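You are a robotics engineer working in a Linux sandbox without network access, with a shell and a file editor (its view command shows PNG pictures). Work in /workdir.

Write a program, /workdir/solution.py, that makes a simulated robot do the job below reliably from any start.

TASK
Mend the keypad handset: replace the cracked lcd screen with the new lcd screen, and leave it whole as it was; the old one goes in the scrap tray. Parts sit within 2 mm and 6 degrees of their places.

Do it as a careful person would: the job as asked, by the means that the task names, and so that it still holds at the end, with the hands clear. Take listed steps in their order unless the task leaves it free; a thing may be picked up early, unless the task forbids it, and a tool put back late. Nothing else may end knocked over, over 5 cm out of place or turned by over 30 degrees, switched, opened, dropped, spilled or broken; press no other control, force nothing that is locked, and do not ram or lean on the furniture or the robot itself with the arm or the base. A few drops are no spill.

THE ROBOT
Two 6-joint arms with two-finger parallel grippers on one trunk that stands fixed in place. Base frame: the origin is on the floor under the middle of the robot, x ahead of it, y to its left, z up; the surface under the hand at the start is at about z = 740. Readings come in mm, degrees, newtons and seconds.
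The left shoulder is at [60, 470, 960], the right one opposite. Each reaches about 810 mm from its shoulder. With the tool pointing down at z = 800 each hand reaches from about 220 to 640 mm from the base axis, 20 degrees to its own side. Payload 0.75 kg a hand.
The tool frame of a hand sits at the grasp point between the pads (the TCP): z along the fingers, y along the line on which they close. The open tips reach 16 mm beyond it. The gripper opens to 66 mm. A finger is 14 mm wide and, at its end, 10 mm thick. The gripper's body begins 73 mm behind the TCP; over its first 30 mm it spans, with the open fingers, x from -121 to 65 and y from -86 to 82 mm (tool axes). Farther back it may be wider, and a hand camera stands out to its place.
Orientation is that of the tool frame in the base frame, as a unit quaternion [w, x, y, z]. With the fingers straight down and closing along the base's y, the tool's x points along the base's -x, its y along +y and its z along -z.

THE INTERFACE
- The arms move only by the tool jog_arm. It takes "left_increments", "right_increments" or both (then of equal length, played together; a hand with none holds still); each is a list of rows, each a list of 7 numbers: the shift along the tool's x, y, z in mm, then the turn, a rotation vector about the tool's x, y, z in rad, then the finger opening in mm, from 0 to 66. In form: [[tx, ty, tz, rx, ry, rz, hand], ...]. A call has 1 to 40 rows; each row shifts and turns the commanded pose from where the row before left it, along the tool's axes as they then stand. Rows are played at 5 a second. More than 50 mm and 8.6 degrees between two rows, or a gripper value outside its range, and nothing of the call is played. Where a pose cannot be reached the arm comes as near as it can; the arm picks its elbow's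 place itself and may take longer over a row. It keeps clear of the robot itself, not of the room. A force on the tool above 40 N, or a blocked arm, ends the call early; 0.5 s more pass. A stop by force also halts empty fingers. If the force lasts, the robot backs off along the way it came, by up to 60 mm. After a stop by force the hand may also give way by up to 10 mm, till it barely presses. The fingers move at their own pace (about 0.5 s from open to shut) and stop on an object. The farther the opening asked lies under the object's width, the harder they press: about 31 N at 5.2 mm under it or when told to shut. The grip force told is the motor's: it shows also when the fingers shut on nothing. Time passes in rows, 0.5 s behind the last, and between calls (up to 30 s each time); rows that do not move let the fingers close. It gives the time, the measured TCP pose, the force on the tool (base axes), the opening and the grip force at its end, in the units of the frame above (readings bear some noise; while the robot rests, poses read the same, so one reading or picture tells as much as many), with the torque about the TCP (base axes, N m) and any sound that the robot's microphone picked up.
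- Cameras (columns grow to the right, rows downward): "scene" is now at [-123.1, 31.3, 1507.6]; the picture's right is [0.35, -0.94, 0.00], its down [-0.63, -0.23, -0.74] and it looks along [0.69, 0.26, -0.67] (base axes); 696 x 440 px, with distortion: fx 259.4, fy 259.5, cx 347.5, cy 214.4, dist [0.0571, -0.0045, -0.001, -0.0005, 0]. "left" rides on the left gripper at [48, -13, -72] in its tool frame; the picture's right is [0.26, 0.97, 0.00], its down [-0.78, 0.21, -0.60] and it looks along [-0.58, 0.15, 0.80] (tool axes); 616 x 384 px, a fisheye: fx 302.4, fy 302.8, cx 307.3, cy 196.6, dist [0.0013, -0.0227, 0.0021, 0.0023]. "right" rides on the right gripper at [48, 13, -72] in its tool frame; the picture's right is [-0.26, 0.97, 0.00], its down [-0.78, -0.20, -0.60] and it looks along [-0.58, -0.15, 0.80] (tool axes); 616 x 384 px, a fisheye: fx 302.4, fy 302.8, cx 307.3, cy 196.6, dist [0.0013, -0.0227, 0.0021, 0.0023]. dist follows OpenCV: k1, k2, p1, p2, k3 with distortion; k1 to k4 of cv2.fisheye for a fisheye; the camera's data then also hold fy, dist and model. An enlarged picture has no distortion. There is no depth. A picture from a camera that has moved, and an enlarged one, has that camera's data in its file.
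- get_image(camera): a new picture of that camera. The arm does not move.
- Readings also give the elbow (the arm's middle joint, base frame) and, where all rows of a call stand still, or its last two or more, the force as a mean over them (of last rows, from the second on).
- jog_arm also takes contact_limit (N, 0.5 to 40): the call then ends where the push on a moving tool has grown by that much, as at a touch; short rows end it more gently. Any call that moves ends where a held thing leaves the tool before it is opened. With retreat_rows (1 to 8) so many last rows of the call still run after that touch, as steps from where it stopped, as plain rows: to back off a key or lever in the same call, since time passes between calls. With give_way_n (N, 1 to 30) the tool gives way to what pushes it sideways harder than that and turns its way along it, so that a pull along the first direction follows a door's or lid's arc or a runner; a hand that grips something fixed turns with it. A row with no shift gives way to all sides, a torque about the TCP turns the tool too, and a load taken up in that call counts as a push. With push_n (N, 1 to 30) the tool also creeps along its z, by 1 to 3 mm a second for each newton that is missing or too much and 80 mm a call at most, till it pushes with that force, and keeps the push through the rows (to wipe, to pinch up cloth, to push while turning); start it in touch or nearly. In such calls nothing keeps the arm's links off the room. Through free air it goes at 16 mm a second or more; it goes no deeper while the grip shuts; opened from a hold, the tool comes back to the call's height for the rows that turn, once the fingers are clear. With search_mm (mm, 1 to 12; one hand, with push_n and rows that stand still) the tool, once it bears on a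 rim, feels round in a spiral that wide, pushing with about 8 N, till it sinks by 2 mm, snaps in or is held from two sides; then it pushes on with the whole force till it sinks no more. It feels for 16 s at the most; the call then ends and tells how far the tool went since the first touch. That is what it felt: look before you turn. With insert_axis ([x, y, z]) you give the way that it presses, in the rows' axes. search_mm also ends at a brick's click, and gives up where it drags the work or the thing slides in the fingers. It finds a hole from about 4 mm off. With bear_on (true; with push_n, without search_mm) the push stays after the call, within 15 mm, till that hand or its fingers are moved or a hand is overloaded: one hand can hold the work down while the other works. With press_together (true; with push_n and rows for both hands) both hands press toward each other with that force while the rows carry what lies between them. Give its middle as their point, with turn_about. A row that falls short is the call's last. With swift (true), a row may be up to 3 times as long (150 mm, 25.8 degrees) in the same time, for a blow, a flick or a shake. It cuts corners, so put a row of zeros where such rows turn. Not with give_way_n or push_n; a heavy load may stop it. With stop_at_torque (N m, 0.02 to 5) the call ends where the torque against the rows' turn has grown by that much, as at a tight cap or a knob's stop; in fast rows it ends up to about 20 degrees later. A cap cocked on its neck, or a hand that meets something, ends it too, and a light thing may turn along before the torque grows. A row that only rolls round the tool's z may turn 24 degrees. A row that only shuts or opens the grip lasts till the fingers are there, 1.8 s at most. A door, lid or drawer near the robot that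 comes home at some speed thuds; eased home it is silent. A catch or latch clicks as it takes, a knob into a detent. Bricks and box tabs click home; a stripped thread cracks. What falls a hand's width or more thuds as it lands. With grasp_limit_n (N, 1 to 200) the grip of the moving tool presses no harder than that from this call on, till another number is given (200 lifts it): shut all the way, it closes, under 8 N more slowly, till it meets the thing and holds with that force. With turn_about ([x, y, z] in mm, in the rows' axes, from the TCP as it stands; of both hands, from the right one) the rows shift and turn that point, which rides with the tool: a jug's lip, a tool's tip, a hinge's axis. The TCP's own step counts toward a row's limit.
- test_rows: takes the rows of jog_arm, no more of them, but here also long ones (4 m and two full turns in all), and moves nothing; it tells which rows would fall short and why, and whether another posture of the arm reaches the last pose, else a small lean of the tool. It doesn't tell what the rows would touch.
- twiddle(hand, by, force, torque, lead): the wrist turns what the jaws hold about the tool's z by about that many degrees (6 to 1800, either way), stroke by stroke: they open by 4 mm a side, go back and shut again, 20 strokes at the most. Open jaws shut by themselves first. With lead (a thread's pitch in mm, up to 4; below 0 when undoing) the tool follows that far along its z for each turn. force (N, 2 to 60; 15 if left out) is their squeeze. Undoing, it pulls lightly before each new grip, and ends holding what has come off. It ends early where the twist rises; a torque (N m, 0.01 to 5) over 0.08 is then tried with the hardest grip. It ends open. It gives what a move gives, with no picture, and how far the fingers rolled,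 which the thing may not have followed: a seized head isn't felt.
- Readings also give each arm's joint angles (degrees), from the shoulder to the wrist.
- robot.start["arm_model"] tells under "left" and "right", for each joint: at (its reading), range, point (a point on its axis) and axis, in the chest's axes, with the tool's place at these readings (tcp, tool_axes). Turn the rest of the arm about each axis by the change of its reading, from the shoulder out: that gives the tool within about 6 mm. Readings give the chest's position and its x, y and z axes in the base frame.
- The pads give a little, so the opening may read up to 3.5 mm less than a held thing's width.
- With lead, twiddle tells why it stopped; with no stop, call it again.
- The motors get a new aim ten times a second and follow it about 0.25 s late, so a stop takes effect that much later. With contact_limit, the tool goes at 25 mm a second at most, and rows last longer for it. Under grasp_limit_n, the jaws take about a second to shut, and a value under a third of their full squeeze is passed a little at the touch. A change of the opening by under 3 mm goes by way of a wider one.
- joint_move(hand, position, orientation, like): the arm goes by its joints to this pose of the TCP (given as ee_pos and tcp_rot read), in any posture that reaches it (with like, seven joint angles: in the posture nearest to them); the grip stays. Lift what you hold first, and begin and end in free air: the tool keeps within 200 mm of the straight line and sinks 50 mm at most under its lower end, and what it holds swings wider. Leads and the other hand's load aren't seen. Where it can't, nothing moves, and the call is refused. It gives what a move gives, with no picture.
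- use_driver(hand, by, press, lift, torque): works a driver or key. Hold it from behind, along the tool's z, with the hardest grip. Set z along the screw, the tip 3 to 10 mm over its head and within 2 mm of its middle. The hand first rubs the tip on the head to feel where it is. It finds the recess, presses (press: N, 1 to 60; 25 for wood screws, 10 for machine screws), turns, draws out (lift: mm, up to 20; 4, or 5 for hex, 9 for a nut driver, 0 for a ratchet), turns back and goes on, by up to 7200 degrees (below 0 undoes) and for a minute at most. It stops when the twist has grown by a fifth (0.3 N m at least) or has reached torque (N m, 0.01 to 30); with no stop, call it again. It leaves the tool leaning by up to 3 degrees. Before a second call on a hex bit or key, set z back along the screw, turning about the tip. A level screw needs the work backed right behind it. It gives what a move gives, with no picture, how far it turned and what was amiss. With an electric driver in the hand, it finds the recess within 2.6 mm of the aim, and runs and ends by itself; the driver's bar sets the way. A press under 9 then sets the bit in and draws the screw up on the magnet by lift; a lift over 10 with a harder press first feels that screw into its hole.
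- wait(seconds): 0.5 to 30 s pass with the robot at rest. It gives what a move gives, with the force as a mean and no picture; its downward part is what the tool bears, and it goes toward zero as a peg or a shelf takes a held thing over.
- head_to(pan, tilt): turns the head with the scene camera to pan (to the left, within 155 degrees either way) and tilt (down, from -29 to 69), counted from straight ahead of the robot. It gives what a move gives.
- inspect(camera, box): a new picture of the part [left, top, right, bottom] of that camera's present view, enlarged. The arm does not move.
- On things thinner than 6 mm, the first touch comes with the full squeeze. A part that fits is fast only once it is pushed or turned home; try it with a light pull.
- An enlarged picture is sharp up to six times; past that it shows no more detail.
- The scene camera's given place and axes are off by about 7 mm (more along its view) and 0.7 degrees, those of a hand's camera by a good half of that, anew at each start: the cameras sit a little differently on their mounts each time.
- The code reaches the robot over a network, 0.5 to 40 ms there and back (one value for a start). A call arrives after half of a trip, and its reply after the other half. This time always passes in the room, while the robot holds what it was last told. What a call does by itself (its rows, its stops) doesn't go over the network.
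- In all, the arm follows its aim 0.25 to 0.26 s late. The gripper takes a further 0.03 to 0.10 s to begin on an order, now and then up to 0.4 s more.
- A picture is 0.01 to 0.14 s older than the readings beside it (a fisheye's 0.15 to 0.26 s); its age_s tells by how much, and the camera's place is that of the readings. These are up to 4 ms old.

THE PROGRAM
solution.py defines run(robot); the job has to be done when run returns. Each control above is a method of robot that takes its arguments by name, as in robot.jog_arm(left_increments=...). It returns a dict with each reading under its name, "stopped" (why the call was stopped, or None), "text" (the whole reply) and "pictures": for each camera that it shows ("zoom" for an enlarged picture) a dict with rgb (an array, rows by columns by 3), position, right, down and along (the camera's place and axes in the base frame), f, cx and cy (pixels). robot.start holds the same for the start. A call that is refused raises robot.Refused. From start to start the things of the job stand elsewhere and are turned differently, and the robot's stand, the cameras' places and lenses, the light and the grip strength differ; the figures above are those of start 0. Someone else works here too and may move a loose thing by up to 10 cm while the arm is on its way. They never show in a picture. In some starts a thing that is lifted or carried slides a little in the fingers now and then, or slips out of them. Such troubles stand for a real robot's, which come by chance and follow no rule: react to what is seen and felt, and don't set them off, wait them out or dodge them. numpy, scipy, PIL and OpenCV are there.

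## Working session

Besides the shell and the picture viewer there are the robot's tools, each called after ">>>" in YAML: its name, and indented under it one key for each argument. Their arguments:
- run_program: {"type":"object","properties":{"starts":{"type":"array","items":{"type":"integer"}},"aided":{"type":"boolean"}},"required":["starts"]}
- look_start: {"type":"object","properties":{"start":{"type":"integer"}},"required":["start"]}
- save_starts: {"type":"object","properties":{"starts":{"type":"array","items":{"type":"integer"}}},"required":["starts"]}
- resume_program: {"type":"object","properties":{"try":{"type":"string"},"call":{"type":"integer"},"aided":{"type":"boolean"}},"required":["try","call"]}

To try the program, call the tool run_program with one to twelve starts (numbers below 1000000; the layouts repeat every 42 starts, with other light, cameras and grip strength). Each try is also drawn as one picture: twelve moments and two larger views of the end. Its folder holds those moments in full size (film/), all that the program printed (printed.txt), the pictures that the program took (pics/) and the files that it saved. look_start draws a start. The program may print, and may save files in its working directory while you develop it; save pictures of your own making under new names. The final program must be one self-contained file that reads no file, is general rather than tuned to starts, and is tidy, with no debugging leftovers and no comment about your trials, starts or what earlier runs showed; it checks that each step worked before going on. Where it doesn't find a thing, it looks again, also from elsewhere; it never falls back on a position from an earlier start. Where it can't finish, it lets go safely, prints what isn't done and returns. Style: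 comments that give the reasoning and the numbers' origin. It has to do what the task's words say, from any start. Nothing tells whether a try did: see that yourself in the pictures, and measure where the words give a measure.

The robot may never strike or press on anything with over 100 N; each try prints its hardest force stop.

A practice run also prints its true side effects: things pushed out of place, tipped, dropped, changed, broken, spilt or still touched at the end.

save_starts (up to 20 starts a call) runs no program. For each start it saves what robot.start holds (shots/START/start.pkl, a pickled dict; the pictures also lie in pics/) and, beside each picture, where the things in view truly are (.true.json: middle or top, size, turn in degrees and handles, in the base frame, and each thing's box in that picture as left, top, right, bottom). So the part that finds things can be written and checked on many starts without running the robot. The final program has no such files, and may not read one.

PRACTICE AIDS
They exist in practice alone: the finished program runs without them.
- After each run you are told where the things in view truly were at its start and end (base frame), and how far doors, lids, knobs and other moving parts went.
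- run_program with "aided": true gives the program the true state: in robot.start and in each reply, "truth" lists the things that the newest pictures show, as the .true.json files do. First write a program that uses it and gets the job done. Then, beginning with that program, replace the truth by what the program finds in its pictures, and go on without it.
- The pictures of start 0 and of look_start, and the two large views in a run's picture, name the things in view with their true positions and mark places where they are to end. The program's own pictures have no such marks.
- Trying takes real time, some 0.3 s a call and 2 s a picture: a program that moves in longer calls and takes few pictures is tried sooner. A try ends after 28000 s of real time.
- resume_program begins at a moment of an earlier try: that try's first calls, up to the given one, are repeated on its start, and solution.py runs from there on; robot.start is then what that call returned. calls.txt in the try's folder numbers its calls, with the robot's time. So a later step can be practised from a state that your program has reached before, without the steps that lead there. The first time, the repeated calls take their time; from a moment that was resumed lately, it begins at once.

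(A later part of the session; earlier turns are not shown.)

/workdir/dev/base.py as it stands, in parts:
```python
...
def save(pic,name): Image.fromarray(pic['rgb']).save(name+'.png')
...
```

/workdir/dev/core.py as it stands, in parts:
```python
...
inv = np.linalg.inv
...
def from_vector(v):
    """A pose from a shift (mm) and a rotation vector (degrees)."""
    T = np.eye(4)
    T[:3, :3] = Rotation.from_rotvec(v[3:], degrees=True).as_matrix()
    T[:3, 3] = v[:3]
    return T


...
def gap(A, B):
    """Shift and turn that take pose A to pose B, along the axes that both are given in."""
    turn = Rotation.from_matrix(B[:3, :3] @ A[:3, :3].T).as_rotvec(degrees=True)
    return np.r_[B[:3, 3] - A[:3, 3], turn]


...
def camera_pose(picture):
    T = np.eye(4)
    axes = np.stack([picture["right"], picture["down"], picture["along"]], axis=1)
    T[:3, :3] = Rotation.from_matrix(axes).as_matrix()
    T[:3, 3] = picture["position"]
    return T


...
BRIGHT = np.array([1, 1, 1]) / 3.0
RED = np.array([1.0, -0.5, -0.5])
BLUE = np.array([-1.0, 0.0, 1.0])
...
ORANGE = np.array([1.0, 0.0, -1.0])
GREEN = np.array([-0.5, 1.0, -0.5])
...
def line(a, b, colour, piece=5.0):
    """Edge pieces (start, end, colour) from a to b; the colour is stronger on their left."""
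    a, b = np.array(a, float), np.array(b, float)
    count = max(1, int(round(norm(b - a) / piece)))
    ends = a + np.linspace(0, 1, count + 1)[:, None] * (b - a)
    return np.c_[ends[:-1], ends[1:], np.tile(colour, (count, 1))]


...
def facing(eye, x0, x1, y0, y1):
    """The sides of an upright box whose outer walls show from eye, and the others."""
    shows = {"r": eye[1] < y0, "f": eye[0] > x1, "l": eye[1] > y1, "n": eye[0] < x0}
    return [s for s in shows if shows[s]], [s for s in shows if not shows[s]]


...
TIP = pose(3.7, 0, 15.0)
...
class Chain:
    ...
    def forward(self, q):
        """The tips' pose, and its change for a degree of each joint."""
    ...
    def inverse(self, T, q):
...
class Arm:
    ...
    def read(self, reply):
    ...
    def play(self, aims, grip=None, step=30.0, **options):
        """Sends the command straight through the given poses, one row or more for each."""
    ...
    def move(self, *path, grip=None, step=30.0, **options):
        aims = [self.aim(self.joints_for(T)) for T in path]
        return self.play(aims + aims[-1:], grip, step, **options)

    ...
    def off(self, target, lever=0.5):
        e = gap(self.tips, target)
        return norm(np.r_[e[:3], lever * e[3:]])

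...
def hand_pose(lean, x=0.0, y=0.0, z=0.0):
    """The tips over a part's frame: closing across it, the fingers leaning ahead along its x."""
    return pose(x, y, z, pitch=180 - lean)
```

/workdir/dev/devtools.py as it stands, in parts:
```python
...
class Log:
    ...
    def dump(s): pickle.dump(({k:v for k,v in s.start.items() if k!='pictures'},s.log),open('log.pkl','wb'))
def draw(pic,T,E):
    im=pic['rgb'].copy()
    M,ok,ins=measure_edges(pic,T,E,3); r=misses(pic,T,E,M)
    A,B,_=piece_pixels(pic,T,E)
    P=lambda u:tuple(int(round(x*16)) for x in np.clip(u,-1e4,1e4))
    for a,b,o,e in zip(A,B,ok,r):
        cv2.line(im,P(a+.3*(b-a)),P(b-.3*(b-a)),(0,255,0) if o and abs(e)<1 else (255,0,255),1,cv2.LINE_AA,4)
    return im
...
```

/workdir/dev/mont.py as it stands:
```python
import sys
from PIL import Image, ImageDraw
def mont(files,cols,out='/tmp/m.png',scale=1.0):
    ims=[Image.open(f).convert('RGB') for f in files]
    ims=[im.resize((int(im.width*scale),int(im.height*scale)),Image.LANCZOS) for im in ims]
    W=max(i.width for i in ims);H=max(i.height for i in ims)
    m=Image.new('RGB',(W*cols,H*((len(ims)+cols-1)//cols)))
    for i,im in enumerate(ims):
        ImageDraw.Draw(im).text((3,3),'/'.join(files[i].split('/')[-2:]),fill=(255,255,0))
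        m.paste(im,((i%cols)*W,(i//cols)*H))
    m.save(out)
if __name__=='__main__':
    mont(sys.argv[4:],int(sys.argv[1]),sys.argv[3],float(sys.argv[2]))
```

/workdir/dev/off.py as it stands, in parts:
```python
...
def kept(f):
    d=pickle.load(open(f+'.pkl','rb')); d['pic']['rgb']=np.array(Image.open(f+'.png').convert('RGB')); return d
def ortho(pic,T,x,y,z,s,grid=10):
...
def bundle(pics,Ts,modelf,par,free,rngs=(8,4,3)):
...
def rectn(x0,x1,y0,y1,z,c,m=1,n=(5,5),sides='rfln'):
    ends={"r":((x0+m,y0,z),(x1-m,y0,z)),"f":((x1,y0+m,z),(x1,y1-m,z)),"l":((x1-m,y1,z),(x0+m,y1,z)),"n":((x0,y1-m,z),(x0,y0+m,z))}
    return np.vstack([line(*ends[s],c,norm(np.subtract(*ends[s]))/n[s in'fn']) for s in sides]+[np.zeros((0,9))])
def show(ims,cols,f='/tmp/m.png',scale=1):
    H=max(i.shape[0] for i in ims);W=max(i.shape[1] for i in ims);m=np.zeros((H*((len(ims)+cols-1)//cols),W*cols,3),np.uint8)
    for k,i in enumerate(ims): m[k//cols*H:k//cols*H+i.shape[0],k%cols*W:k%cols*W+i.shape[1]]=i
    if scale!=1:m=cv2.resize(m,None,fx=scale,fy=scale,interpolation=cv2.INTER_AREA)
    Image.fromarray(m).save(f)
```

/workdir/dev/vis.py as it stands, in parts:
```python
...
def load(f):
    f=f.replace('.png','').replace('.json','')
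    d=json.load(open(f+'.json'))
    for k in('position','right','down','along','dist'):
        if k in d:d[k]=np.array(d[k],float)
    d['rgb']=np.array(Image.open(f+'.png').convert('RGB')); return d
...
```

```bash
cd /workdir; python3 -c "
import pickle,numpy as np
np.set_printoptions(formatter={'float':lambda x:'%5.2f'%x},linewidth=200)
o=pickle.load(open('runs/008_start2/out.pkl','rb'))
for k in ['j1small+rest','j2ramp','j2back','j3ramp','j1ramp']:
    print(k);print(o[k].T)
st,log=pickle.load(open('runs/008_start2/log.pkl','rb'))
print([round(log[i+1][2]['time']-log[i][2]['time'],2) for i in range(60,161)])
print(log[-1][2]['text'])
print(np.array([l[2]['right_moment'] for l in log[-16:]]).T)
"
```

```text
j1small+rest
[[ 0.10  0.10  0.10  0.11  0.11  0.11  0.10  0.12  0.13  0.13  0.13  0.13  0.13  0.14  0.13  0.13]
 [ 0.36  0.37  0.38  0.38  0.39  0.40  0.41  0.40  0.42  0.43  0.43  0.43  0.46  0.45  0.47  0.45]
 [-0.43 -0.43 -0.44 -0.43 -0.47 -0.45 -0.48 -0.46 -0.51 -0.55 -0.55 -0.56 -0.60 -0.61 -0.63 -0.59]
 [-0.01 -0.01 -0.01 -0.01 -0.03 -0.02 -0.03 -0.10 -0.09 -0.09 -0.09 -0.09 -0.09 -0.09 -0.09 -0.09]
 [ 0.16  0.15  0.14  0.15  0.22 -0.18  0.20  0.22  0.26  0.31  0.31  0.30  0.31  0.31  0.28  0.23]
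 [ 0.28  0.28  0.28  0.28  0.28  0.18  0.17  0.19  0.19  0.19  0.19  0.19  0.19  0.19  0.19  0.19]
 [-0.09 -0.09 -0.09 -0.19 -0.19  0.57 -0.00 -0.09 -0.10 -0.09 -0.09 -0.09  0.01  0.01  0.10  0.11]
 [ 1.33  1.33  1.42  1.42  1.28  2.47  1.27  1.18  1.27  1.28  1.28  1.37  1.48  1.57  1.67  1.68]
 [-1.21 -1.30 -1.30 -1.30 -1.30 -1.41 -1.40 -1.40 -1.29 -1.20 -1.20 -1.20 -1.20 -1.10 -1.20 -1.21]]
j2ramp
[[ 0.14  0.13  0.14  0.14  0.14  0.14  0.14  0.12  0.15  0.13  0.12  0.14  0.14  0.14  0.16  0.14]
 [ 0.48  0.49  0.49  0.47  0.47  0.50  1.04  1.05  1.15  1.33  1.33  1.79  1.79  2.03  2.28  2.32]
 [-0.61 -0.60 -0.58 -0.42 -0.43 -0.43 -0.44 -0.43 -0.44 -0.44 -0.44 -0.46 -0.45 -0.47 -0.46 -0.47]
 [-0.10 -0.10 -0.10  0.00  0.03  0.02 -0.11 -0.10 -0.08 -0.01  0.00 -0.18 -0.19 -0.10 -0.10 -0.10]
 [ 0.18  0.09 -0.00  0.06  0.14 -0.06  0.19  0.01 -0.10  0.02 -0.19  0.22  0.01  0.19  0.22 -0.10]
 [ 0.19  0.19  0.19  0.18  0.18  0.18  0.20  0.19  0.20  0.19  0.19  0.18  0.18  0.18  0.18  0.18]
 [ 0.24  0.43  0.57 -0.38 -0.62 -0.19 -1.05 -0.65 -0.75 -1.31 -0.88 -1.90 -1.44 -2.44 -3.06 -2.24]
 [ 1.90  2.10  2.34  1.62  1.52  2.04  0.06  0.49  0.88  0.23  0.79 -1.53 -0.96 -1.67 -2.22 -1.36]
 [-1.40 -1.50 -1.51 -2.21 -2.20 -2.40 -7.38 -7.48 -8.38 -9.98 -10.08 -14.16 -14.17 -16.35 -18.65 -18.95]]
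j2back
[[ 0.14  0.16  0.14  0.13  0.14  0.13  0.13  0.13  0.10  0.14  0.12  0.13  0.13  0.13  0.14  0.13]
 [ 2.32  2.30  2.30  2.30  2.28  2.29  2.08  2.09  1.66  1.30  1.20  0.94  0.79  0.03  0.01 -0.35]
 [-0.44 -0.44 -0.45 -0.65 -0.68 -0.71 -0.69 -0.75 -0.71 -0.76 -0.72 -0.73 -0.75 -0.75 -0.75 -0.78]
 [-0.08 -0.10 -0.04 -0.05  0.01  0.10  0.09  0.08 -0.23 -0.02 -0.00 -0.02 -0.03 -0.02 -0.03 -0.10]
 [-0.18  0.14  0.02  0.54  0.21  0.28  0.11  0.52  0.27  0.02  0.23  0.34  0.42 -0.09  0.13  0.09]
 [ 0.18  0.18  0.17  0.16  0.20  0.18  0.18  0.18  0.28  0.29  0.28  0.18  0.18  0.18  0.18  0.18]
 [-2.23 -2.96 -2.73 -3.00 -2.47 -2.70 -2.04 -2.66 -0.61 -0.25 -0.58 -0.45 -0.32  1.66  1.23  2.08]
 [-1.23 -2.12 -1.69 -2.48 -1.06 -1.06 -0.20 -1.25 -0.55  1.69  1.00  1.19  1.32  4.29  3.63  4.31]
 [-19.15 -18.95 -18.95 -17.94 -17.65 -17.54 -15.76 -15.55 -11.68 -8.19 -7.48 -5.09 -3.50  3.58  3.68  7.18]]
j3ramp
[[ 0.10  0.12  0.12  0.12  0.15  0.14  0.14  0.13  0.13  0.11  0.12  0.14  0.15  0.12  0.12  0.12]
 [-0.01  0.20  0.25  0.30  0.31  0.29  0.30  0.33  0.32  0.33  0.32  0.38  0.36  0.37  0.40  0.43]
 [-0.51 -0.56 -0.51 -0.52 -0.26 -0.19 -0.13 -0.15  0.09  0.25  0.35  0.32  0.61  0.97  0.94  1.06]
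 [-0.05 -0.19 -0.11 -0.08 -0.10  0.02  0.02 -0.11 -0.12  0.01  0.01 -0.21 -0.11 -0.04 -0.01 -0.12]
 [-0.23 -0.08  0.13  0.15 -0.19 -0.10 -0.16  0.11  0.04  0.01 -0.09  0.11  0.01 -0.15  0.02  0.32]
 [ 0.17  0.20  0.19  0.18  0.20  0.18  0.18  0.19  0.17  0.18  0.18  0.18  0.17  0.16  0.16  0.17]
 [ 1.57  1.43  0.47  0.34  0.07 -0.59 -0.69 -0.79 -1.42 -2.09 -2.28 -2.25 -3.31 -4.14 -4.61 -5.34]
 [ 3.47  2.70  1.94  1.85  1.84  1.44  1.34  0.25 -0.58 -1.08 -1.18 -2.08 -2.81 -4.03 -4.37 -6.09]
 [ 2.77  1.08  0.30 -0.11 -1.51 -1.70 -2.10 -2.30 -3.39 -4.28 -4.68 -5.09 -6.38 -8.18 -8.36 -9.15]]
j1ramp
[[ 0.12  0.11  0.13  0.13  0.12  0.20  0.28  0.33  0.45  0.59  0.60  0.72  0.83  0.90  0.97  1.12]
 [ 0.49  0.50  0.50  0.50  0.51  0.52  0.50  0.49  0.50  0.50  0.51  0.54  0.53  0.54  0.55  0.56]
 [-0.61 -0.63 -0.66 -0.69 -0.67 -0.68 -0.66 -0.63 -0.67 -0.65 -0.67 -0.77 -0.74 -0.74 -0.76 -0.76]
 [-0.13 -0.12 -0.12 -0.11 -0.11 -0.13 -0.12 -0.11 -0.10 -0.13 -0.12 -0.13 -0.11 -0.12 -0.17 -0.20]
 [ 0.40  0.28  0.31  0.29 -0.11 -0.12 -0.09 -0.15  0.21  0.23  0.22  0.30 -0.08 -0.08 -0.10  0.23]
 [ 0.19  0.18  0.19  0.19  0.19  0.18  0.20  0.19  0.18  0.19  0.19  0.27  0.30  0.29  0.31  0.29]
 [-0.00  0.29  0.24  0.34  1.20  0.69 -0.00 -0.39 -1.96 -2.96 -2.97 -3.77 -3.90 -4.40 -4.70 -6.43]
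 [ 1.01  1.43  1.58  1.77  2.87  3.36  3.67  4.06  3.79  4.36  4.55  5.34  7.04  7.43  7.82  7.56]
 [-1.50 -1.50 -1.30 -1.20 -1.31 -1.31 -1.21 -1.32 -1.30 -1.31 -1.31 -1.10 -1.11 -1.21 -1.21 -1.31]]
[0.8, 0.7, 0.8, 0.7, 0.8, 0.7, 0.8, 0.7, 0.8, 0.7, 0.7, 0.8, 0.7, 0.8, 0.7, 0.8, 0.7, 0.8, 0.7, 0.8, 0.7, 1.1, 1.2, 1.1, 1.2, 1.1, 1.2, 1.1, 1.1, 1.2, 1.2, 1.1, 1.1, 1.2, 1.1, 1.2, 1.1, 0.8, 0.7, 0.8, 0.7, 0.8, 0.7, 0.7, 0.8, 0.8, 0.8, 0.7, 0.8, 0.7, 0.8, 0.7, 0.8, 0.7, 0.8, 0.7, 0.8, 0.7, 0.8, 0.7, 0.7, 0.8, 0.7, 0.8, 0.7, 0.8, 0.7, 0.8, 0.7, 0.8, 0.8, 0.7, 0.8, 0.7, 0.8, 0.7, 0.8, 0.7, 0.8, 0.7, 0.8, 0.7, 0.9, 0.7, 0.7, 0.9, 0.7, 0.8, 0.7, 0.8, 0.7, 0.8, 0.7, 0.8, 0.7, 0.7, 0.8, 0.7, 0.8, 0.7, 0.8]
time: 168.2
left_ee_pos: [337.1, 103.2, 1009.3]
left_tcp_rot: [-0.006, 0.002, 1.0, 0.008]
left_force: [0.1, 0.0, 0.7]
left_moment: [0.01, 0.01, -0.02]
left_opening: 66.0
left_gripper_force: 0.1
left_joint angles: [52.9, 21.2, 0.0, 70.6, 0.1, 89.4, 52.6]
left_elbow: [160.1, 337.6, 1218.9]
right_ee_pos: [377.8, -44.0, 848.1]
right_tcp_rot: [0.041, -0.007, 0.999, 0.0]
right_force: [-5.4, -10.0, 0.0]
right_moment: [0.11, 0.03, 0.01]
right_opening: 66.0
right_gripper_force: 0.1
right_joint angles: [54.7, 40.5, 0.0, 69.5, -4.1, 67.4, 55.3]
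right_elbow: [196.2, -271.5, 1149.8]
right joints allow a turn about the tool's z of: [120.0, -230.0]
chest position: [0.0, -0.2, 960.3]
chest axes: [[1.0, 0.0, 0.0], [0.0, 1.0, 0.0], [0.0, 0.0, 1.0]]
head pan, tilt: [20.0, 52.8]
[[-0.03 -0.05  0.03 -0.07 -0.11 -0.10 -0.07 -0.04  0.09  0.13  0.10  0.07 -0.03 -0.04 -0.09  0.11]
 [ 0.05  0.02 -0.06  0.04  0.05  0.06  0.04  0.07  0.04 -0.01  0.01 -0.01  0.06  0.04  0.02  0.03]
 [ 0.02  0.04  0.05  0.06 -0.05 -0.01 -0.01  0.05 -0.04  0.04  0.02  0.07 -0.03 -0.03  0.04  0.01]]
```

```bash
cd /workdir; cat > dev/e4.py <<'EOF'
def run(robot):
    robot=Log(robot)
    np.set_printoptions(formatter={'float':lambda x:'%5.2f'%x})
    R=Arm(robot,'right')
    t=hand_pose(4,380,-50,830)
    R.move(t); R.read(robot.wait(seconds=30)); R.read(robot.wait(seconds=30))
    qc=R.chain.inverse(R.command,R.q); q0=R.q.copy(); t0=R.tips
    F=lambda d:R.chain.forward(qc+d)[0]
    e=np.eye(6); out={}
    def series(name,ds,n,**o):
        a=[]
        for d0,d1 in zip(ds[:-1],ds[1:]):
            R.play([F(d0+(d1-d0)*k/n) for k in range(1,n+1)],**o); a.append(np.r_[R.q-q0,gap(t0,R.tips)[:3]])
        a=np.array(a); out[name]=a
        print(name); print(a[:,1:5].T)
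    up=[e[1]*.2*k for k in range(13)]
    series('j2 n=10',up,10)
    series('j2back n=20',up[::-1],20)
    series('j2 n=3',up,3)
    series('j2back n=1 contact',up[::-1],1,contact_limit=30)
    series('j2 n=40',up,40)
    pickle.dump(out,open('out.pkl','wb')); robot.dump()
EOF
cat dev/core.py dev/devtools.py dev/e4.py > solution.py
```

```text
(no output)
```

>>> run_program:
  starts: [2]
  aided: true

```text
start 2: the program ran to its end; ended at 275 s after 63 calls; force stops 0; side effects: none; picture: runs/009_start2/film.png
truly, at the start (base frame, mm): new lcd screen middle [298.0, -186.0, 755.0], turned -107.0 degrees; keypad phone middle [365.0, -50.0, 767.0], turned -90.0 degrees; keypad middle [337.0, -50.0, 774.0], turned -90.0 degrees; screen bezel middle [389.0, -50.0, 773.0], turned -90.0 degrees; phone front middle [365.0, -50.0, 772.0], turned -90.0 degrees; cracked lcd screen middle [389.0, -50.0, 772.0], turned -90.0 degrees; scrap top [403.0, 137.0, 744.0], turned -127.0 degrees; spare screen board middle [332.0, -225.0, 750.0], turned -107.0 degrees; scrap tray middle [403.0, 137.0, 751.0], turned -127.0 degrees; phone holder middle [365.0, -50.0, 753.0], turned -90.0 degrees; keypad phone leaflet middle [700.0, -173.0, 873.0], turned -73.0 degrees; pressure plate middle [465.0, -533.0, 757.0], turned -90.0 degrees; replacement screen middle [305.0, -533.0, 754.0], turned -90.0 degrees; phone board middle [385.0, -625.0, 746.0], turned -90.0 degrees; foam pad middle [465.0, -625.0, 755.0], turned -90.0 degrees; purple phone middle [305.0, -625.0, 757.0], turned -90.0 degrees
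truly, at the end (base frame, mm): new lcd screen middle [298.0, -186.0, 755.0], turned -107.0 degrees; keypad phone middle [365.0, -50.0, 767.0], turned -90.0 degrees; keypad middle [337.0, -50.0, 774.0], turned -90.0 degrees; screen bezel middle [389.0, -50.0, 773.0], turned -90.0 degrees; phone front middle [365.0, -50.0, 772.0], turned -90.0 degrees; cracked lcd screen middle [389.0, -50.0, 772.0], turned -90.0 degrees; scrap top [403.0, 137.0, 744.0], turned -127.0 degrees; phone holder middle [365.0, -50.0, 753.0], turned -90.0 degrees; scrap tray middle [403.0, 137.0, 751.0], turned -127.0 degrees; spare screen board middle [332.0, -225.0, 750.0], turned -107.0 degrees; keypad phone leaflet middle [700.0, -173.0, 873.0], turned -73.0 degrees
j2 n=10
[[ 0.00  0.11  0.60  0.94  1.12  1.62  1.91  2.36  2.46  2.97  3.42  3.46]
 [-0.00 -0.09 -0.48 -0.58 -0.74 -0.97 -1.24 -1.72 -1.77 -1.97 -2.39 -2.44]
 [ 0.01  0.01 -0.05 -0.05 -0.05 -0.06 -0.07 -0.08 -0.08 -0.17 -0.16 -0.18]
 [-0.10  0.30  0.40  0.40  0.35  0.53  0.87  1.16  1.10  1.19  1.50  1.23]]
j2back n=20
[[ 3.54  3.55  3.54  3.48  3.37  2.98  2.70  2.46  1.95  1.52  1.17  0.86]
 [-2.51 -2.51 -2.46 -2.07 -1.99 -1.27 -1.16 -0.98 -0.56 -0.20 -0.00  0.31]
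 [-0.45 -0.44 -0.46 -0.57 -0.68 -0.77 -0.85 -0.88 -0.89 -0.91 -0.98 -0.98]
 [ 1.27  1.27  1.11  0.58  0.81  0.42  0.13  0.28 -0.10 -0.52 -0.49 -0.91]]
j2 n=3
[[ 0.88  0.83  0.81  0.80  0.76  0.80  0.75  0.95  1.06  1.12  1.61  1.61]
 [ 0.41  0.54  0.57  0.57  0.63  0.60  0.62  0.60  0.54  0.57  0.52  0.57]
 [-1.00 -0.97 -0.98 -0.98 -1.01 -1.02 -1.05 -0.88 -0.88 -0.89 -1.06 -1.07]
 [-1.02 -1.28 -1.22 -1.22 -0.62 -0.81 -1.17 -0.91 -0.90 -1.16 -0.69 -1.07]]
j2back n=1 contact
[[ 1.62  1.64  1.63  1.63  1.65  1.64  1.66  1.62  1.60  1.54  0.87  0.74]
 [ 0.57  0.50  0.50  0.50  0.44  0.44  0.43  0.45  0.45  0.43  0.47  0.53]
 [-1.06 -1.07 -1.07 -1.07 -0.98 -0.96 -0.96 -0.98 -0.97 -0.98 -0.97 -0.97]
 [-0.96 -0.62 -0.79 -0.61 -0.97 -0.88 -0.60 -0.95 -0.75 -0.60 -1.27 -1.19]]
j2 n=40
[[ 0.55  0.40  0.29  0.13  0.08  0.02 -0.04 -0.11 -0.14 -0.17 -0.17 -0.19]
 [ 0.64  0.64  0.64  0.68  0.69  0.68  0.69  0.71  0.72  0.72  0.71  0.71]
 [-0.99 -0.96 -0.99 -0.98 -0.97 -0.98 -0.98 -0.98 -0.98 -0.98 -0.97 -0.97]
 [-1.18 -1.16 -1.10 -1.11 -1.14 -1.12 -1.14 -1.10 -1.11 -1.10 -1.12 -1.10]]
```

```bash
cd /workdir; sed -n '1,8p' runs/009_start2/calls.txt | cut -c1-400; python3 -c "
import pickle,numpy as np
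np.set_printoptions(precision=5,suppress=True,linewidth=200)
o=pickle.load(open('runs/009_start2/out.pkl','rb'))
st,log=pickle.load(open('runs/009_start2/log.pkl','rb'))
for i in (3,15,27,39,51): print(np.array(log[i][1]['right_increments'][0]),len(log[i][1]['right_increments']))
np.set_printoptions(formatter={'float':lambda x:'%5.2f'%x},linewidth=200)
for k in o: print(k); print(o[k].T[[0,5,6,7,8]])
print(log[3][2]['text'])
"
```

```text
1 2.6 s jog_arm
2 33.1 s wait
3 63.7 s wait
4 66.2 s jog_arm
5 68.8 s jog_arm
6 71.3 s jog_arm
7 73.9 s jog_arm
8 76.5 s jog_arm
[ 0.03697 -0.03288  0.18261  0.00028  0.00021 -0.00002 66.     ] 10
[-0.01847  0.01642 -0.09131 -0.00014 -0.0001   0.00001 66.     ] 20
[ 0.12338 -0.10979  0.60864  0.00094  0.00069 -0.00007 66.     ] 3
[-0.36765  0.3259  -1.82703 -0.00281 -0.00207  0.0002  66.     ] 1
[ 0.00924 -0.00821  0.04565  0.00007  0.00005 -0.      66.     ] 40
j2 n=10
[[-0.00  0.00  0.02  0.03  0.03  0.00  0.02  0.03  0.01  0.04  0.04  0.05]
 [-0.00 -0.00  0.01  0.01  0.01  0.04  0.40  0.40  0.39  0.41  0.41  0.41]
 [ 0.20 -0.56 -0.09 -0.32  0.07  0.02 -0.35 -0.08  0.22 -0.00  0.04  0.70]
 [ 0.33 -0.66 -0.19 -0.25  0.24 -0.37 -0.63 -0.29 -0.18 -0.57 -0.53  0.50]
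 [ 0.00 -0.59 -3.18 -5.77 -6.67 -10.07 -11.45 -13.34 -13.94 -17.63 -19.72 -19.83]]
j2back n=20
[[ 0.03  0.04  0.05  0.04  0.10  0.13  0.16  0.16  0.19  0.20  0.25  0.25]
 [ 0.54  0.54  0.52  0.71  0.70  0.80  0.82  0.89  0.98  0.99  1.01  1.01]
 [ 1.63  1.53  1.67  2.02  1.29  0.32  1.02  0.51  0.47  0.76  0.40  0.65]
 [-0.13 -0.13  0.21 -0.06 -0.82 -2.12 -1.13 -1.97 -1.54 -0.95 -1.16 -0.67]
 [-20.24 -20.33 -20.45 -21.75 -21.16 -21.06 -18.98 -17.67 -14.98 -12.80 -10.52 -9.22]]
j2 n=3
[[ 0.30  0.30  0.30  0.31  0.28  0.29  0.32  0.29  0.32  0.31  0.31  0.32]
 [ 1.10  1.10  1.10  1.11  1.09  1.10  1.12  1.12  1.10  1.10  1.12  1.10]
 [ 0.25  0.35  0.15  0.05 -1.01 -0.58 -0.04 -0.94 -1.24 -0.70 -1.83 -1.26]
 [-0.57 -0.20 -0.54 -0.44 -2.75 -2.02 -0.83 -1.72 -1.52 -1.08 -3.60 -2.61]
 [-9.81 -10.02 -10.02 -9.92 -9.90 -10.02 -9.73 -11.40 -12.20 -12.81 -17.09 -17.30]]
j2back n=1 contact
[[ 0.32  0.33  0.32  0.33  0.30  0.31  0.31  0.30  0.30  0.30  0.30  0.29]
 [ 1.09  1.12  1.09  1.12  1.11  1.11  1.11  1.11  1.10  1.10  1.10  1.10]
 [-1.49 -2.03 -1.63 -2.03 -1.20 -1.43 -2.06 -1.20 -1.62 -1.73  0.46  0.35]
 [-2.94 -3.74 -3.22 -3.74 -2.34 -2.54 -3.41 -2.34 -2.97 -3.27  0.00 -0.30]
 [-17.40 -17.28 -17.19 -17.18 -17.09 -16.99 -17.18 -16.80 -16.69 -16.08 -10.02 -9.12]]
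j2 n=40
[[ 0.29  0.30  0.29  0.27  0.29  0.28  0.29  0.30  0.31  0.31  0.28  0.28]
 [ 1.10  1.13  1.12  1.12  1.12  1.12  1.12  1.12  1.13  1.12  1.12  1.12]
 [ 0.28  0.29  0.51  0.71  0.64  0.84  0.87  0.68  0.68  0.68  0.97  0.98]
 [-0.50 -0.16 -0.27 -0.24  0.08  0.09  0.22  0.23  0.32  0.32  0.26  0.26]
 [-7.92 -6.53 -5.52 -4.33 -3.83 -3.23 -2.73 -2.24 -1.94 -1.74 -1.64 -1.44]]
time: 66.2
left_ee_pos: [337.2, 103.4, 1009.0]
left_tcp_rot: [-0.007, 0.002, 1.0, 0.008]
left_force: [0.6, -0.4, 0.5]
left_moment: [0.02, 0.01, 0.02]
left_opening: 66.0
left_gripper_force: 0.1
left_joint angles: [52.9, 21.2, 0.0, 70.6, 0.1, 89.4, 52.6]
left_elbow: [159.8, 339.0, 1219.9]
right_ee_pos: [384.9, -50.9, 847.4]
right_tcp_rot: [0.04, -0.002, 0.999, 0.001]
right_force: [-1.1, -1.7, 1.6]
right_moment: [-0.03, 0.06, 0.02]
right_opening: 66.0
right_gripper_force: 0.1
right_joint angles: [53.6, 40.2, 0.0, 70.2, -3.9, 66.9, 54.8]
right_elbow: [201.2, -280.0, 1151.3]
right joints allow a turn about the tool's z of: [120.0, -230.0]
chest position: [0.0, -0.2, 960.3]
chest axes: [[1.0, 0.0, 0.0], [0.0, 1.0, 0.0], [0.0, 0.0, 1.0]]
head pan, tilt: [20.0, 52.8]
```

```bash
cd /workdir; cat > dev/ba7.py <<'EOF'
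exec(open('/workdir/dev/off.py').read())
D='/workdir/runs/007_start2/'
names={'front':['01','02','03'],'bezel':['10','11','12'],'old':['19','20','21'],'pocket':['27','28','29']}
ds=[];kinds=[]
for k,v in names.items():
    for n in v: ds.append(kept(glob.glob(D+n+'_*.png')[0][:-4])); kinds.append(k)
Ts=[d['T'] for d in ds]
for n,T in zip(('l0','l1'),pickle.load(open('/tmp/lT.pkl','rb'))):
    ds.append(kept('/workdir/runs/005_start2/'+n)); kinds.append('bezel'); Ts.append(T)
pics=[d['pic'] for d in ds]
par=dict(zh=-16,hx=80,hy=42,by=23.5,zb=0,py=20.3,px=49,mx=-6,my=20,mz=1,kx=61.5,ky=18.4,kz=-3,gx=24.1,gy=19.2,gz=2,
  zx=25.5,zy=20.5,zz=5,zw0=-21.3,zw1=21,zwy=16.4,lx=23,ly=18,lz=4,i0=-18.2,i1=21.9,iy=16.5,oy=12,o1=-19,
  fx=57.5,fy=25,fz=6,k0=-48.1,k1=-7.9,kw=18.7,s0=4.6,s1=45.7,sw=16.5)
def model(p,e,i):
    k=kinds[i]; P=type('P',(),p)
    o=[rectn(-P.hx,P.hx,-P.hy,P.hy,P.zh,BLUE,3,(16,8))]
    hid=facing(e,-56,56,-23.5,23.5)[1]
    o.append(rectn(57,P.kx,-P.ky,P.ky,P.kz,-BLUE,.8,(1,6),'f'))
    if k!='front':
        o.append(rectn(-56,56 if k!='bezel' else 8,-P.by,P.by,P.zb,-BLUE,9,(12,4),[s for s in hid if s in 'lr']))
        o.append(rectn(-50,P.mx,-P.my,P.my,P.mz,-GREEN,3,(8,7),'f'))
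    if k=='pocket':
        o.append(rectn(-6,P.px,-P.py,P.py,P.zb,GREEN,1,(10,8),'lrf'))
        for sx in(-1,1):
            for sy in(-1,1):
                x,y=24+sx*P.gx,sy*P.gy
                if (e[0]-x)*sx<0: o.append(line((x,y-sy*1,P.gz),(x,y-sy*5,P.gz),BRIGHT*-sx*sy,9))
                if (e[1]-y)*sy<0: o.append(line((x-sx*1,y,P.gz),(x-sx*5,y,P.gz),BRIGHT*sx*sy,9))
    if k=='bezel':
        o.append(rectn(24-P.zx,24+P.zx,-P.zy,P.zy,P.zz,BRIGHT,2,(10,8),facing(e,-1.5,49.5,-20.5,20.5)[1]))
        o.append(rectn(24+P.zw0,24+P.zw1,-P.zwy,P.zwy,P.zz,-BRIGHT,3,(8,6),'lrf'))
        o.append(rectn(24+P.zw0,24+P.zw1,-12,12,P.zz,ORANGE,1,(8,5),'n'))
    if k=='old':
        o.append(rectn(24-P.lx,24+P.lx,-P.ly,P.ly,P.lz,BRIGHT,7,(8,6),facing(e,1,47,-18,18)[1]))
        o.append(rectn(24+P.i0,24+P.i1,-P.iy,P.iy,P.lz,-BRIGHT,1,(8,6),'lrf'))
    if k in('old','bezel'):
        o.append(rectn(24+P.i0,24+P.i1,-P.iy,P.iy,P.lz,-BRIGHT,1,(8,6),'n'))
        o.append(rectn(3,24+P.o1,-P.oy,P.oy,P.lz,ORANGE,.4,(1,5),'lrf'))
    if k=='front':
        o.append(rectn(-P.fx,P.fx,-P.fy,P.fy,P.fz,RED,12,(14,4),facing(e,-57.5,57.5,-25,25)[1]))
        o.append(rectn(P.k0,P.k1,-P.kw,P.kw,P.fz,-RED,1,(7,7)))
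        o.append(rectn(P.s0,P.s1,-P.sw,P.sw,P.fz,-RED,1,(7,6)))
    return np.vstack(o)
free=[k for k in par if k not in('hy','zb')]
par,Ts=bundle(pics,Ts,model,par,free,(9,6,4,3,3))
pickle.dump((par,Ts),open('/tmp/ba7.pkl','wb'))
show([draw(pics[i],Ts[i],model(par,inv(Ts[i])[:3,3],i)) for i in (1,4,7,9,11,12)],3,scale=.9)
EOF
python3 dev/ba7.py
```

```text
med 0.10 zh=-14.68(0.07) hx=80.29(0.07) by=23.61(0.02) py=20.75(0.02) px=51.12(0.09) mx=-6.15(0.08) my=20.00(1.26) mz=2.11(0.10) kx=59.27(0.95) ky=18.40(1.26) kz=-0.98(0.82) gx=24.65(0.12) gy=19.38(0.03) gz=1.73(0.10) zx=25.10(0.09) zy=20.31(0.02) zz=5.80(0.06) zw0=-21.64(0.08) zw1=21.35(0.09) zwy=16.46(0.01) lx=22.90(0.10) ly=18.01(0.02) lz=4.68(0.07) i0=-18.22(0.08) i1=21.90(0.10) iy=16.56(0.02) oy=12.04(0.02) o1=-19.09(0.08) fx=57.95(0.06) fy=25.19(0.03) fz=6.50(0.12) k0=-48.57(0.05) k1=-8.33(0.02) kw=18.44(0.02) s0=4.66(0.03) s1=45.05(0.05) sw=16.52(0.02)
```

View /tmp/m.png

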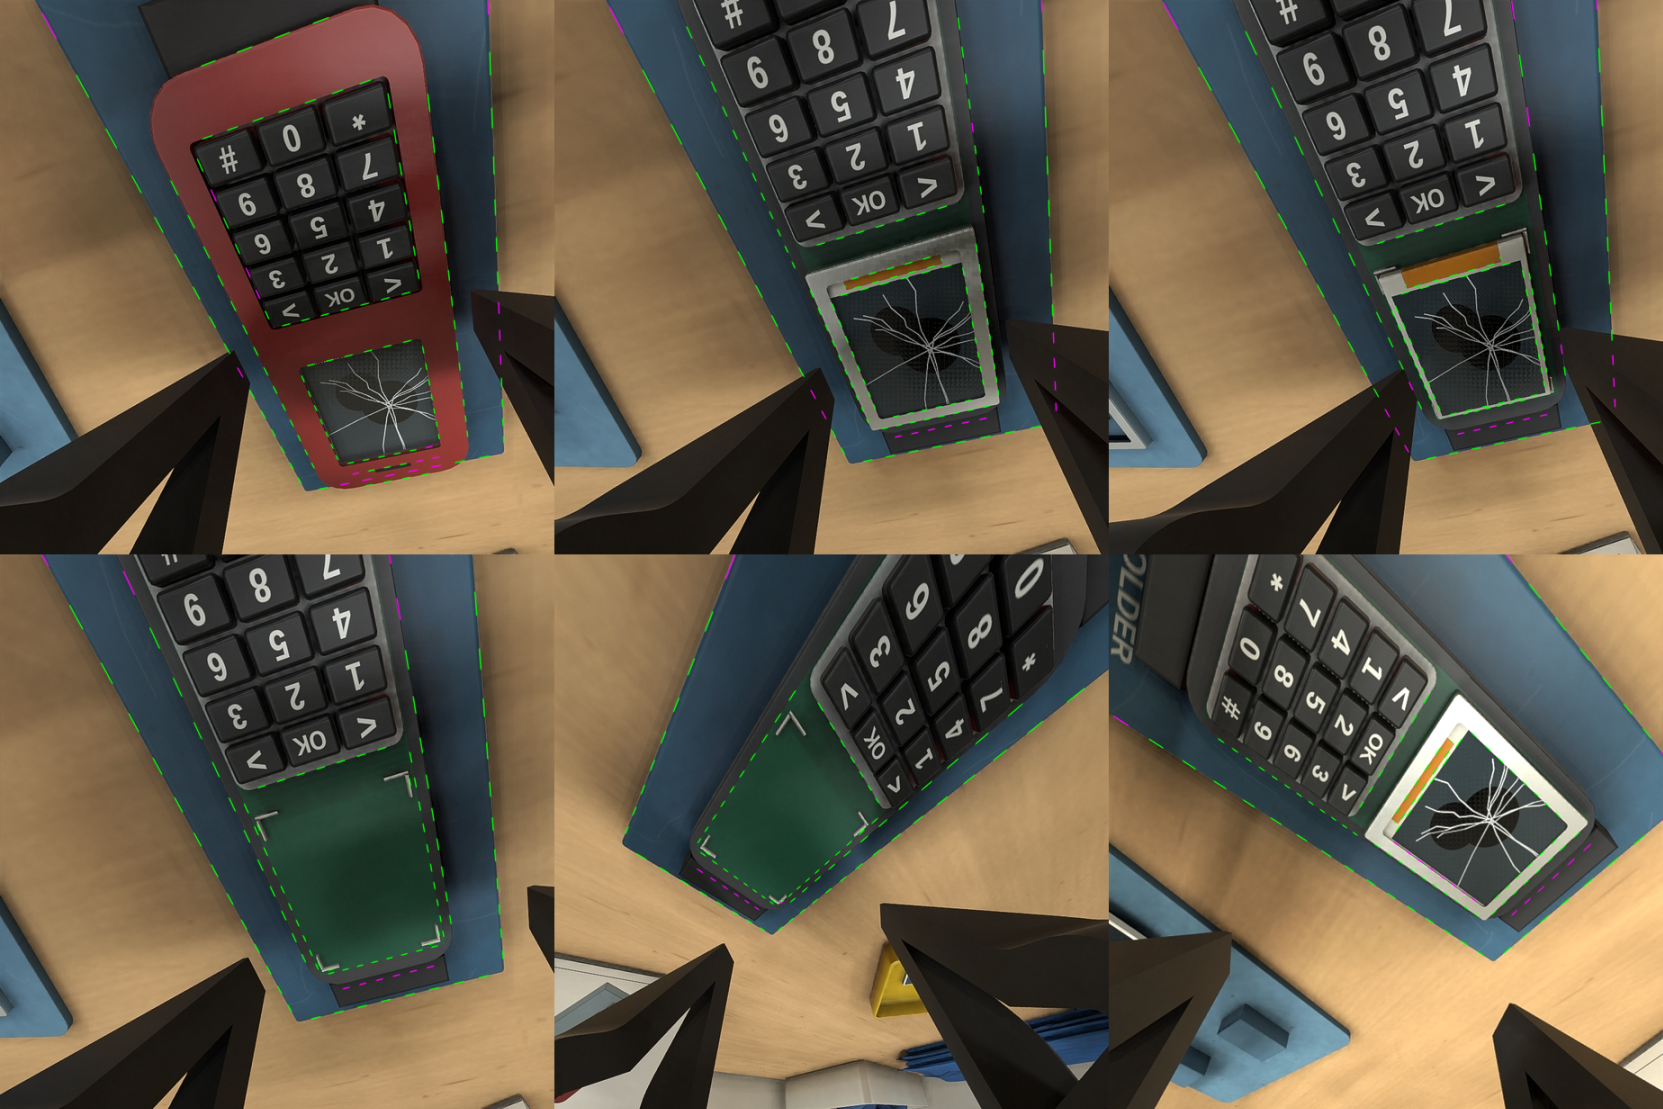

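```bash
cd /workdir; cat > dev/an3.py <<'EOF'
import pickle,sys; sys.path.insert(0,'/workdir/dev')
from core import *
np.set_printoptions(linewidth=200,formatter={'float':lambda x:'%5.2f'%x})
def load(f,side='right'):
    st,log=pickle.load(open(f,'rb'))
    st['pictures']={side:dict(position=np.zeros(3),right=[1,0,0],down=[0,1,0],along=[0,0,1])}
    class Rb: start=st
    A=Arm(Rb,side); tool=A.command@inv(TIP); out=[]
    for i,(n,kw,r) in enumerate(log):
        if side+'_ee_pos' not in r: continue
        for row in kw.get(side+'_increments',[]):
            tool=tool@from_vector(np.r_[np.round(row[:3],1),np.degrees(np.round(row[3:6],3))])
        A.read(r); qc=A.chain.inverse(tool@TIP,A.q)
        T,J=A.chain.forward(A.q)
        F=np.array(r[side+'_force']); M=np.array(r[side+'_moment'])+np.cross((T@inv(TIP))[:3,3]-T[:3,3],F)/1000
        tau=np.degrees(J[:3].T)@F/1000+J[3:].T@M
        out.append(np.r_[i,qc,A.q,tau])
    return np.array(out)
if __name__=='__main__':
    a=load('runs/008_start2/log.pkl'); d=a[:,1:7]-a[:,7:13]; t=a[:,13:]
    for j in range(6):
        k=np.polyfit(d[:,j],t[:,j],1); print(j,k,np.std(t[:,j]-np.polyval(k,d[:,j])),np.std(t[:,j]))
    for j in (1,2,4):
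        print('d',d[-64:-32,j]);print('t',t[-64:-32,j])
    print(d[-16:,4]);print(t[-16:,4])
    import matplotlib
EOF
python3 dev/an3.py
```

```text
0 [-0.39 -0.03] 0.2990667651266375 0.3027056261854916
1 [-0.80 -0.03] 0.6244565432520893 0.715202761314972
2 [-0.66  0.74] 1.1731781176508278 1.196970261317819
3 [-0.07  0.01] 0.10289095807472552 0.10500470540495525
4 [-0.21  0.47] 0.8077911652839616 0.8127273113242248
5 [-0.05 -0.03] 0.032040616968639385 0.03380253624016293
d [-0.46 -0.31 -0.13  0.05  0.21  0.35 -0.03  0.13  0.19  0.18  0.34  0.05  0.22  0.14  0.06  0.18  0.18 -0.08 -0.36 -0.64 -0.90 -1.18 -1.26 -1.54 -1.39 -1.31 -1.49 -1.50 -1.62 -1.14 -1.40 -1.32]
t [-0.47 -0.71 -0.42  0.27 -0.43 -0.48  0.46 -0.83 -0.64 -0.38 -1.74  1.11 -0.91  0.25  0.67 -0.79 -1.16  0.40 -0.15  1.48  0.75  1.27  0.89  2.31  0.27  0.86  1.77  1.40  1.67  0.35  1.04  0.43]
d [ 0.60  0.57  0.53  0.34  0.34  0.31  0.30  0.26  0.25  0.23  0.20  0.20  0.17  0.17  0.13  0.12  0.09  0.06  0.03  0.20  0.20  0.20  0.15  0.18  0.11  0.12  0.05  0.02  0.02 -0.02 -0.05 -0.06]
t [-0.57 -0.58 -0.14  1.74  0.88  0.24  2.34  0.19  0.64  0.76 -1.09  3.01  0.58  2.06  2.55 -0.35 -0.58  2.06 -0.69  2.75 -0.08  0.16 -1.86  1.04 -2.05 -1.75 -0.17 -0.68  0.28 -2.37 -1.02 -1.88]
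d [-0.51 -0.41 -0.30 -0.35 -0.41 -0.19 -0.42 -0.23 -0.10 -0.20  0.02 -0.37 -0.14 -0.30 -0.31  0.02  0.11 -0.19 -0.05 -0.55 -0.19 -0.25 -0.04 -0.43 -0.16  0.11 -0.08 -0.16 -0.22  0.31  0.12  0.18]
t [-0.19 -0.12  0.11  1.26  0.99  0.47  1.69  0.57  0.75  0.86 -0.07  1.92  0.92  1.52  1.87  0.10  0.09  1.47 -0.44  1.59 -0.47 -0.36 -1.88 -0.21 -1.75 -1.74 -0.95 -1.14 -0.53 -2.09 -1.34 -1.72]
[ 0.33  0.45  0.43  0.45  0.86  0.88  0.86  0.93  0.58  0.56  0.58  0.51  0.89  0.91  0.93  0.61]
[ 2.14  1.65  2.20  1.46  0.73  0.23  0.43  0.52  2.04  2.32  2.26  2.44  0.20  0.46  0.64  2.18]Traceback (most recent call last):
  File "/workdir/dev/an3.py", line 26, in <module>
    import matplotlib
ModuleNotFoundError: No module named 'matplotlib'
```

```bash
cd /workdir; awk '/^31 /{p=1} /^35 /{p=0} p' runs/007_start2/printed.txt | cut -c1-100;  awk '/^13 /{p=1} /^14 /{p=0} p' runs/007_start2/printed.txt | cut -c1-100; python3 dev/mont.py 2 1.1 /tmp/m.png runs/007_start2/{33_*,34_*}.png
```

```text
31 new_b 36/52 [ 331.48 -230.27  751.06  -18.43] tips [-44.4   25.89  14.62  -0.3    0.15  -0.13] pa
   end [-0.05  0.62  0.02  0.15  0.14 -0.2 ] [-1.1 -0.9 -5.4]
32 new_c 33/52 [ 331.41 -229.53  751.29  -18.45] tips [-44.42  27.86   4.59   0.07   0.15  -0.25] pa
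   grip 35.1 33.6
33 new_d 32/52 [ 331.52 -230.48  751.11  -18.4 ] tips [-43.66  29.3    5.95   0.2    0.02  -0.07] pa
       [  1.08   1.54 -10.9    0.41  -0.32   0.  ] [ 3.7  3.4 -5.3]
       [ 0.88  1.11 -9.    0.31 -0.28 -0.01] [ 1.8  3.5 -5.3]
       [-0.29 -0.3  -7.79 -0.11  0.03 -0.02] [ 0.1 -1.3 -4.6]
       [-0.49 -0.49 -6.08 -0.1   0.08 -0.12] [ 1.1  1.1 -5.5]
       [ 0.6   1.03 -4.18  0.01  0.03 -0.18] [ 1.   1.5 -5.2]
       [ 0.3   0.72 -1.48  0.07 -0.02  0.09] [ 4.4  5.6 -4.8]
       [ 0.1   0.42  0.42  0.06 -0.03  0.08] [ 4.5  6.7 -5.6]
       [ 0.01  0.88  0.31  0.24 -0.02  0.16] [-0.5 -0.8  2.4]
       [ 0.23  0.2   0.1   0.01 -0.09  0.39] [-1.8 -1.2  1.3]
34 new_e 35/52 [ 331.32 -230.29  751.    -18.22] tips [-43.17  29.58  20.16   0.25  -0.1    0.14] pa
   held [  -0.01    0.04    0.8    -0.06 -176.15    6.64] 35.1
13 bezel_d 29/39 [366.17 -53.78 771.9   -1.04] tips [23.41  0.19  2.58 -0.05 -0.31  0.28] part 61/67
   >> 98 heard: pop
       [  0.43   0.47 -11.01   0.18  -0.12  -0.05] [ 3.3  4.1 -4.7]
       [ 0.04 -0.15 -8.81  0.08 -0.06 -0.05] [ 2.1  2.8 -4.7]
       [ 0.01 -0.15 -6.8   0.06 -0.03 -0.07] [ 2.8  2.7 -4.8]
       [-0.52 -0.81 -5.4  -0.1   0.08 -0.07] [ 0.6  0.1 -5.8]
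       [-0.52 -0.92 -4.4  -0.13  0.09 -0.08] [ 0.5  0.7 -5.4]
       [-0.52 -0.91 -2.8  -0.14  0.1  -0.08] [-0.7 -0.1 -5.4]
       [ 0.31 -0.18 -1.   -0.05  0.01 -0.09] [ 0.8  0.7 -4.8]
       [ 0.61  0.86  0.79  0.19 -0.05  0.26] [ 7.3  9.  -3.9]
       [-0.15 -0.66 -1.42 -0.03 -0.08  0.17] [ 5.7  8.  -1.3]
       [ 0.28  0.27  2.1  -0.15  0.02  0.05] [-4.8 -7.  -0.2]
       [ 0.64  0.58  0.19  0.15 -0.12 -0.08] [ 4.6  5.9 -1. ]
```

View /tmp/m.png

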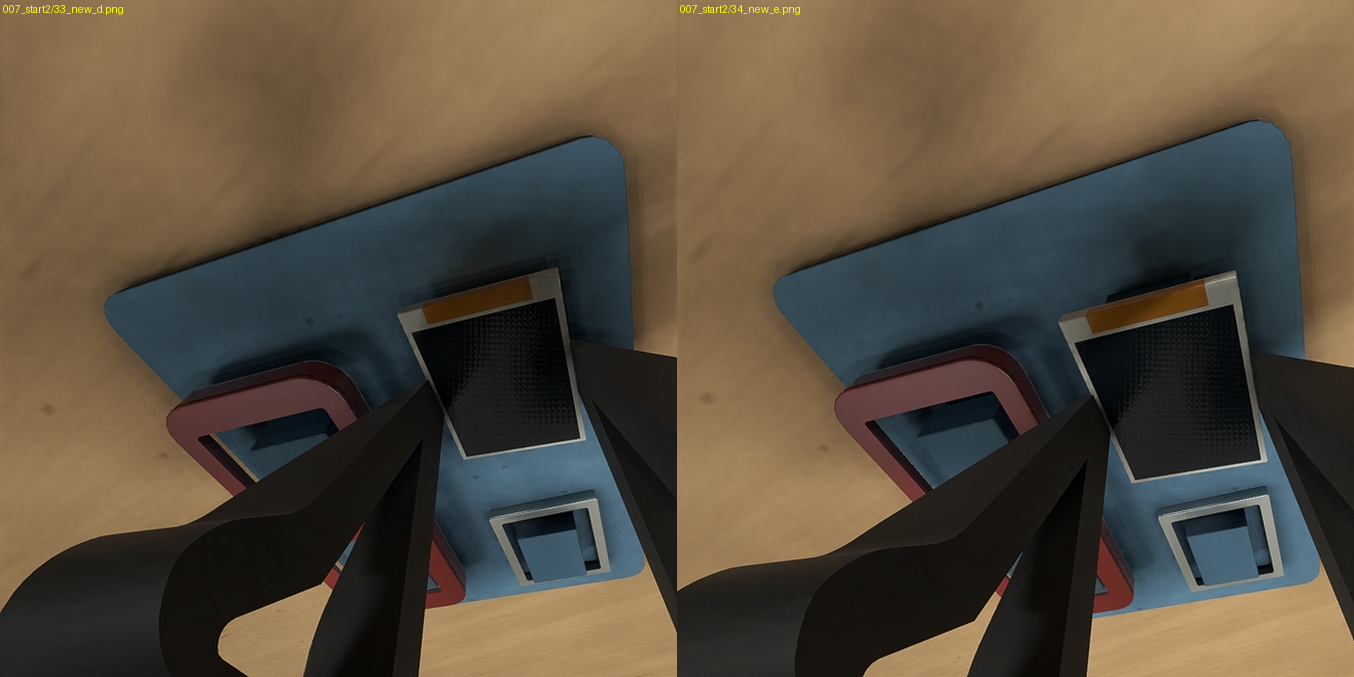

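```bash
cd /workdir; python3 - <<'EOF'
exec(open('/workdir/dev/off.py').read())
from reach import things
ims=[]
for s in range(20):
    st=pickle.load(open(f'shots/{s}/start.pkl','rb')); p=st['pictures']['scene']
    ims.append(ortho(p,inv(camera_pose(p)),(200,680),(-480,360),750,.42,0))
show(ims,4,'/tmp/m1.png')
d=kept('runs/007_start2/tray'); print(d['pic']['f'])
show([np.array(Image.open('/tmp/m1.png')),cv2.resize(d['pic']['rgb'],None,fx=.6,fy=.6)],1)
a=np.array(Image.open('/tmp/m1.png')); b=cv2.resize(d['pic']['rgb'],(400,400)); m=np.zeros((a.shape[0],a.shape[1]+400,3),np.uint8); m[:,:a.shape[1]]=a; m[:400,a.shape[1]:]=b; Image.fromarray(m).save('/tmp/m.png')
EOF
```

```text
423.1
```

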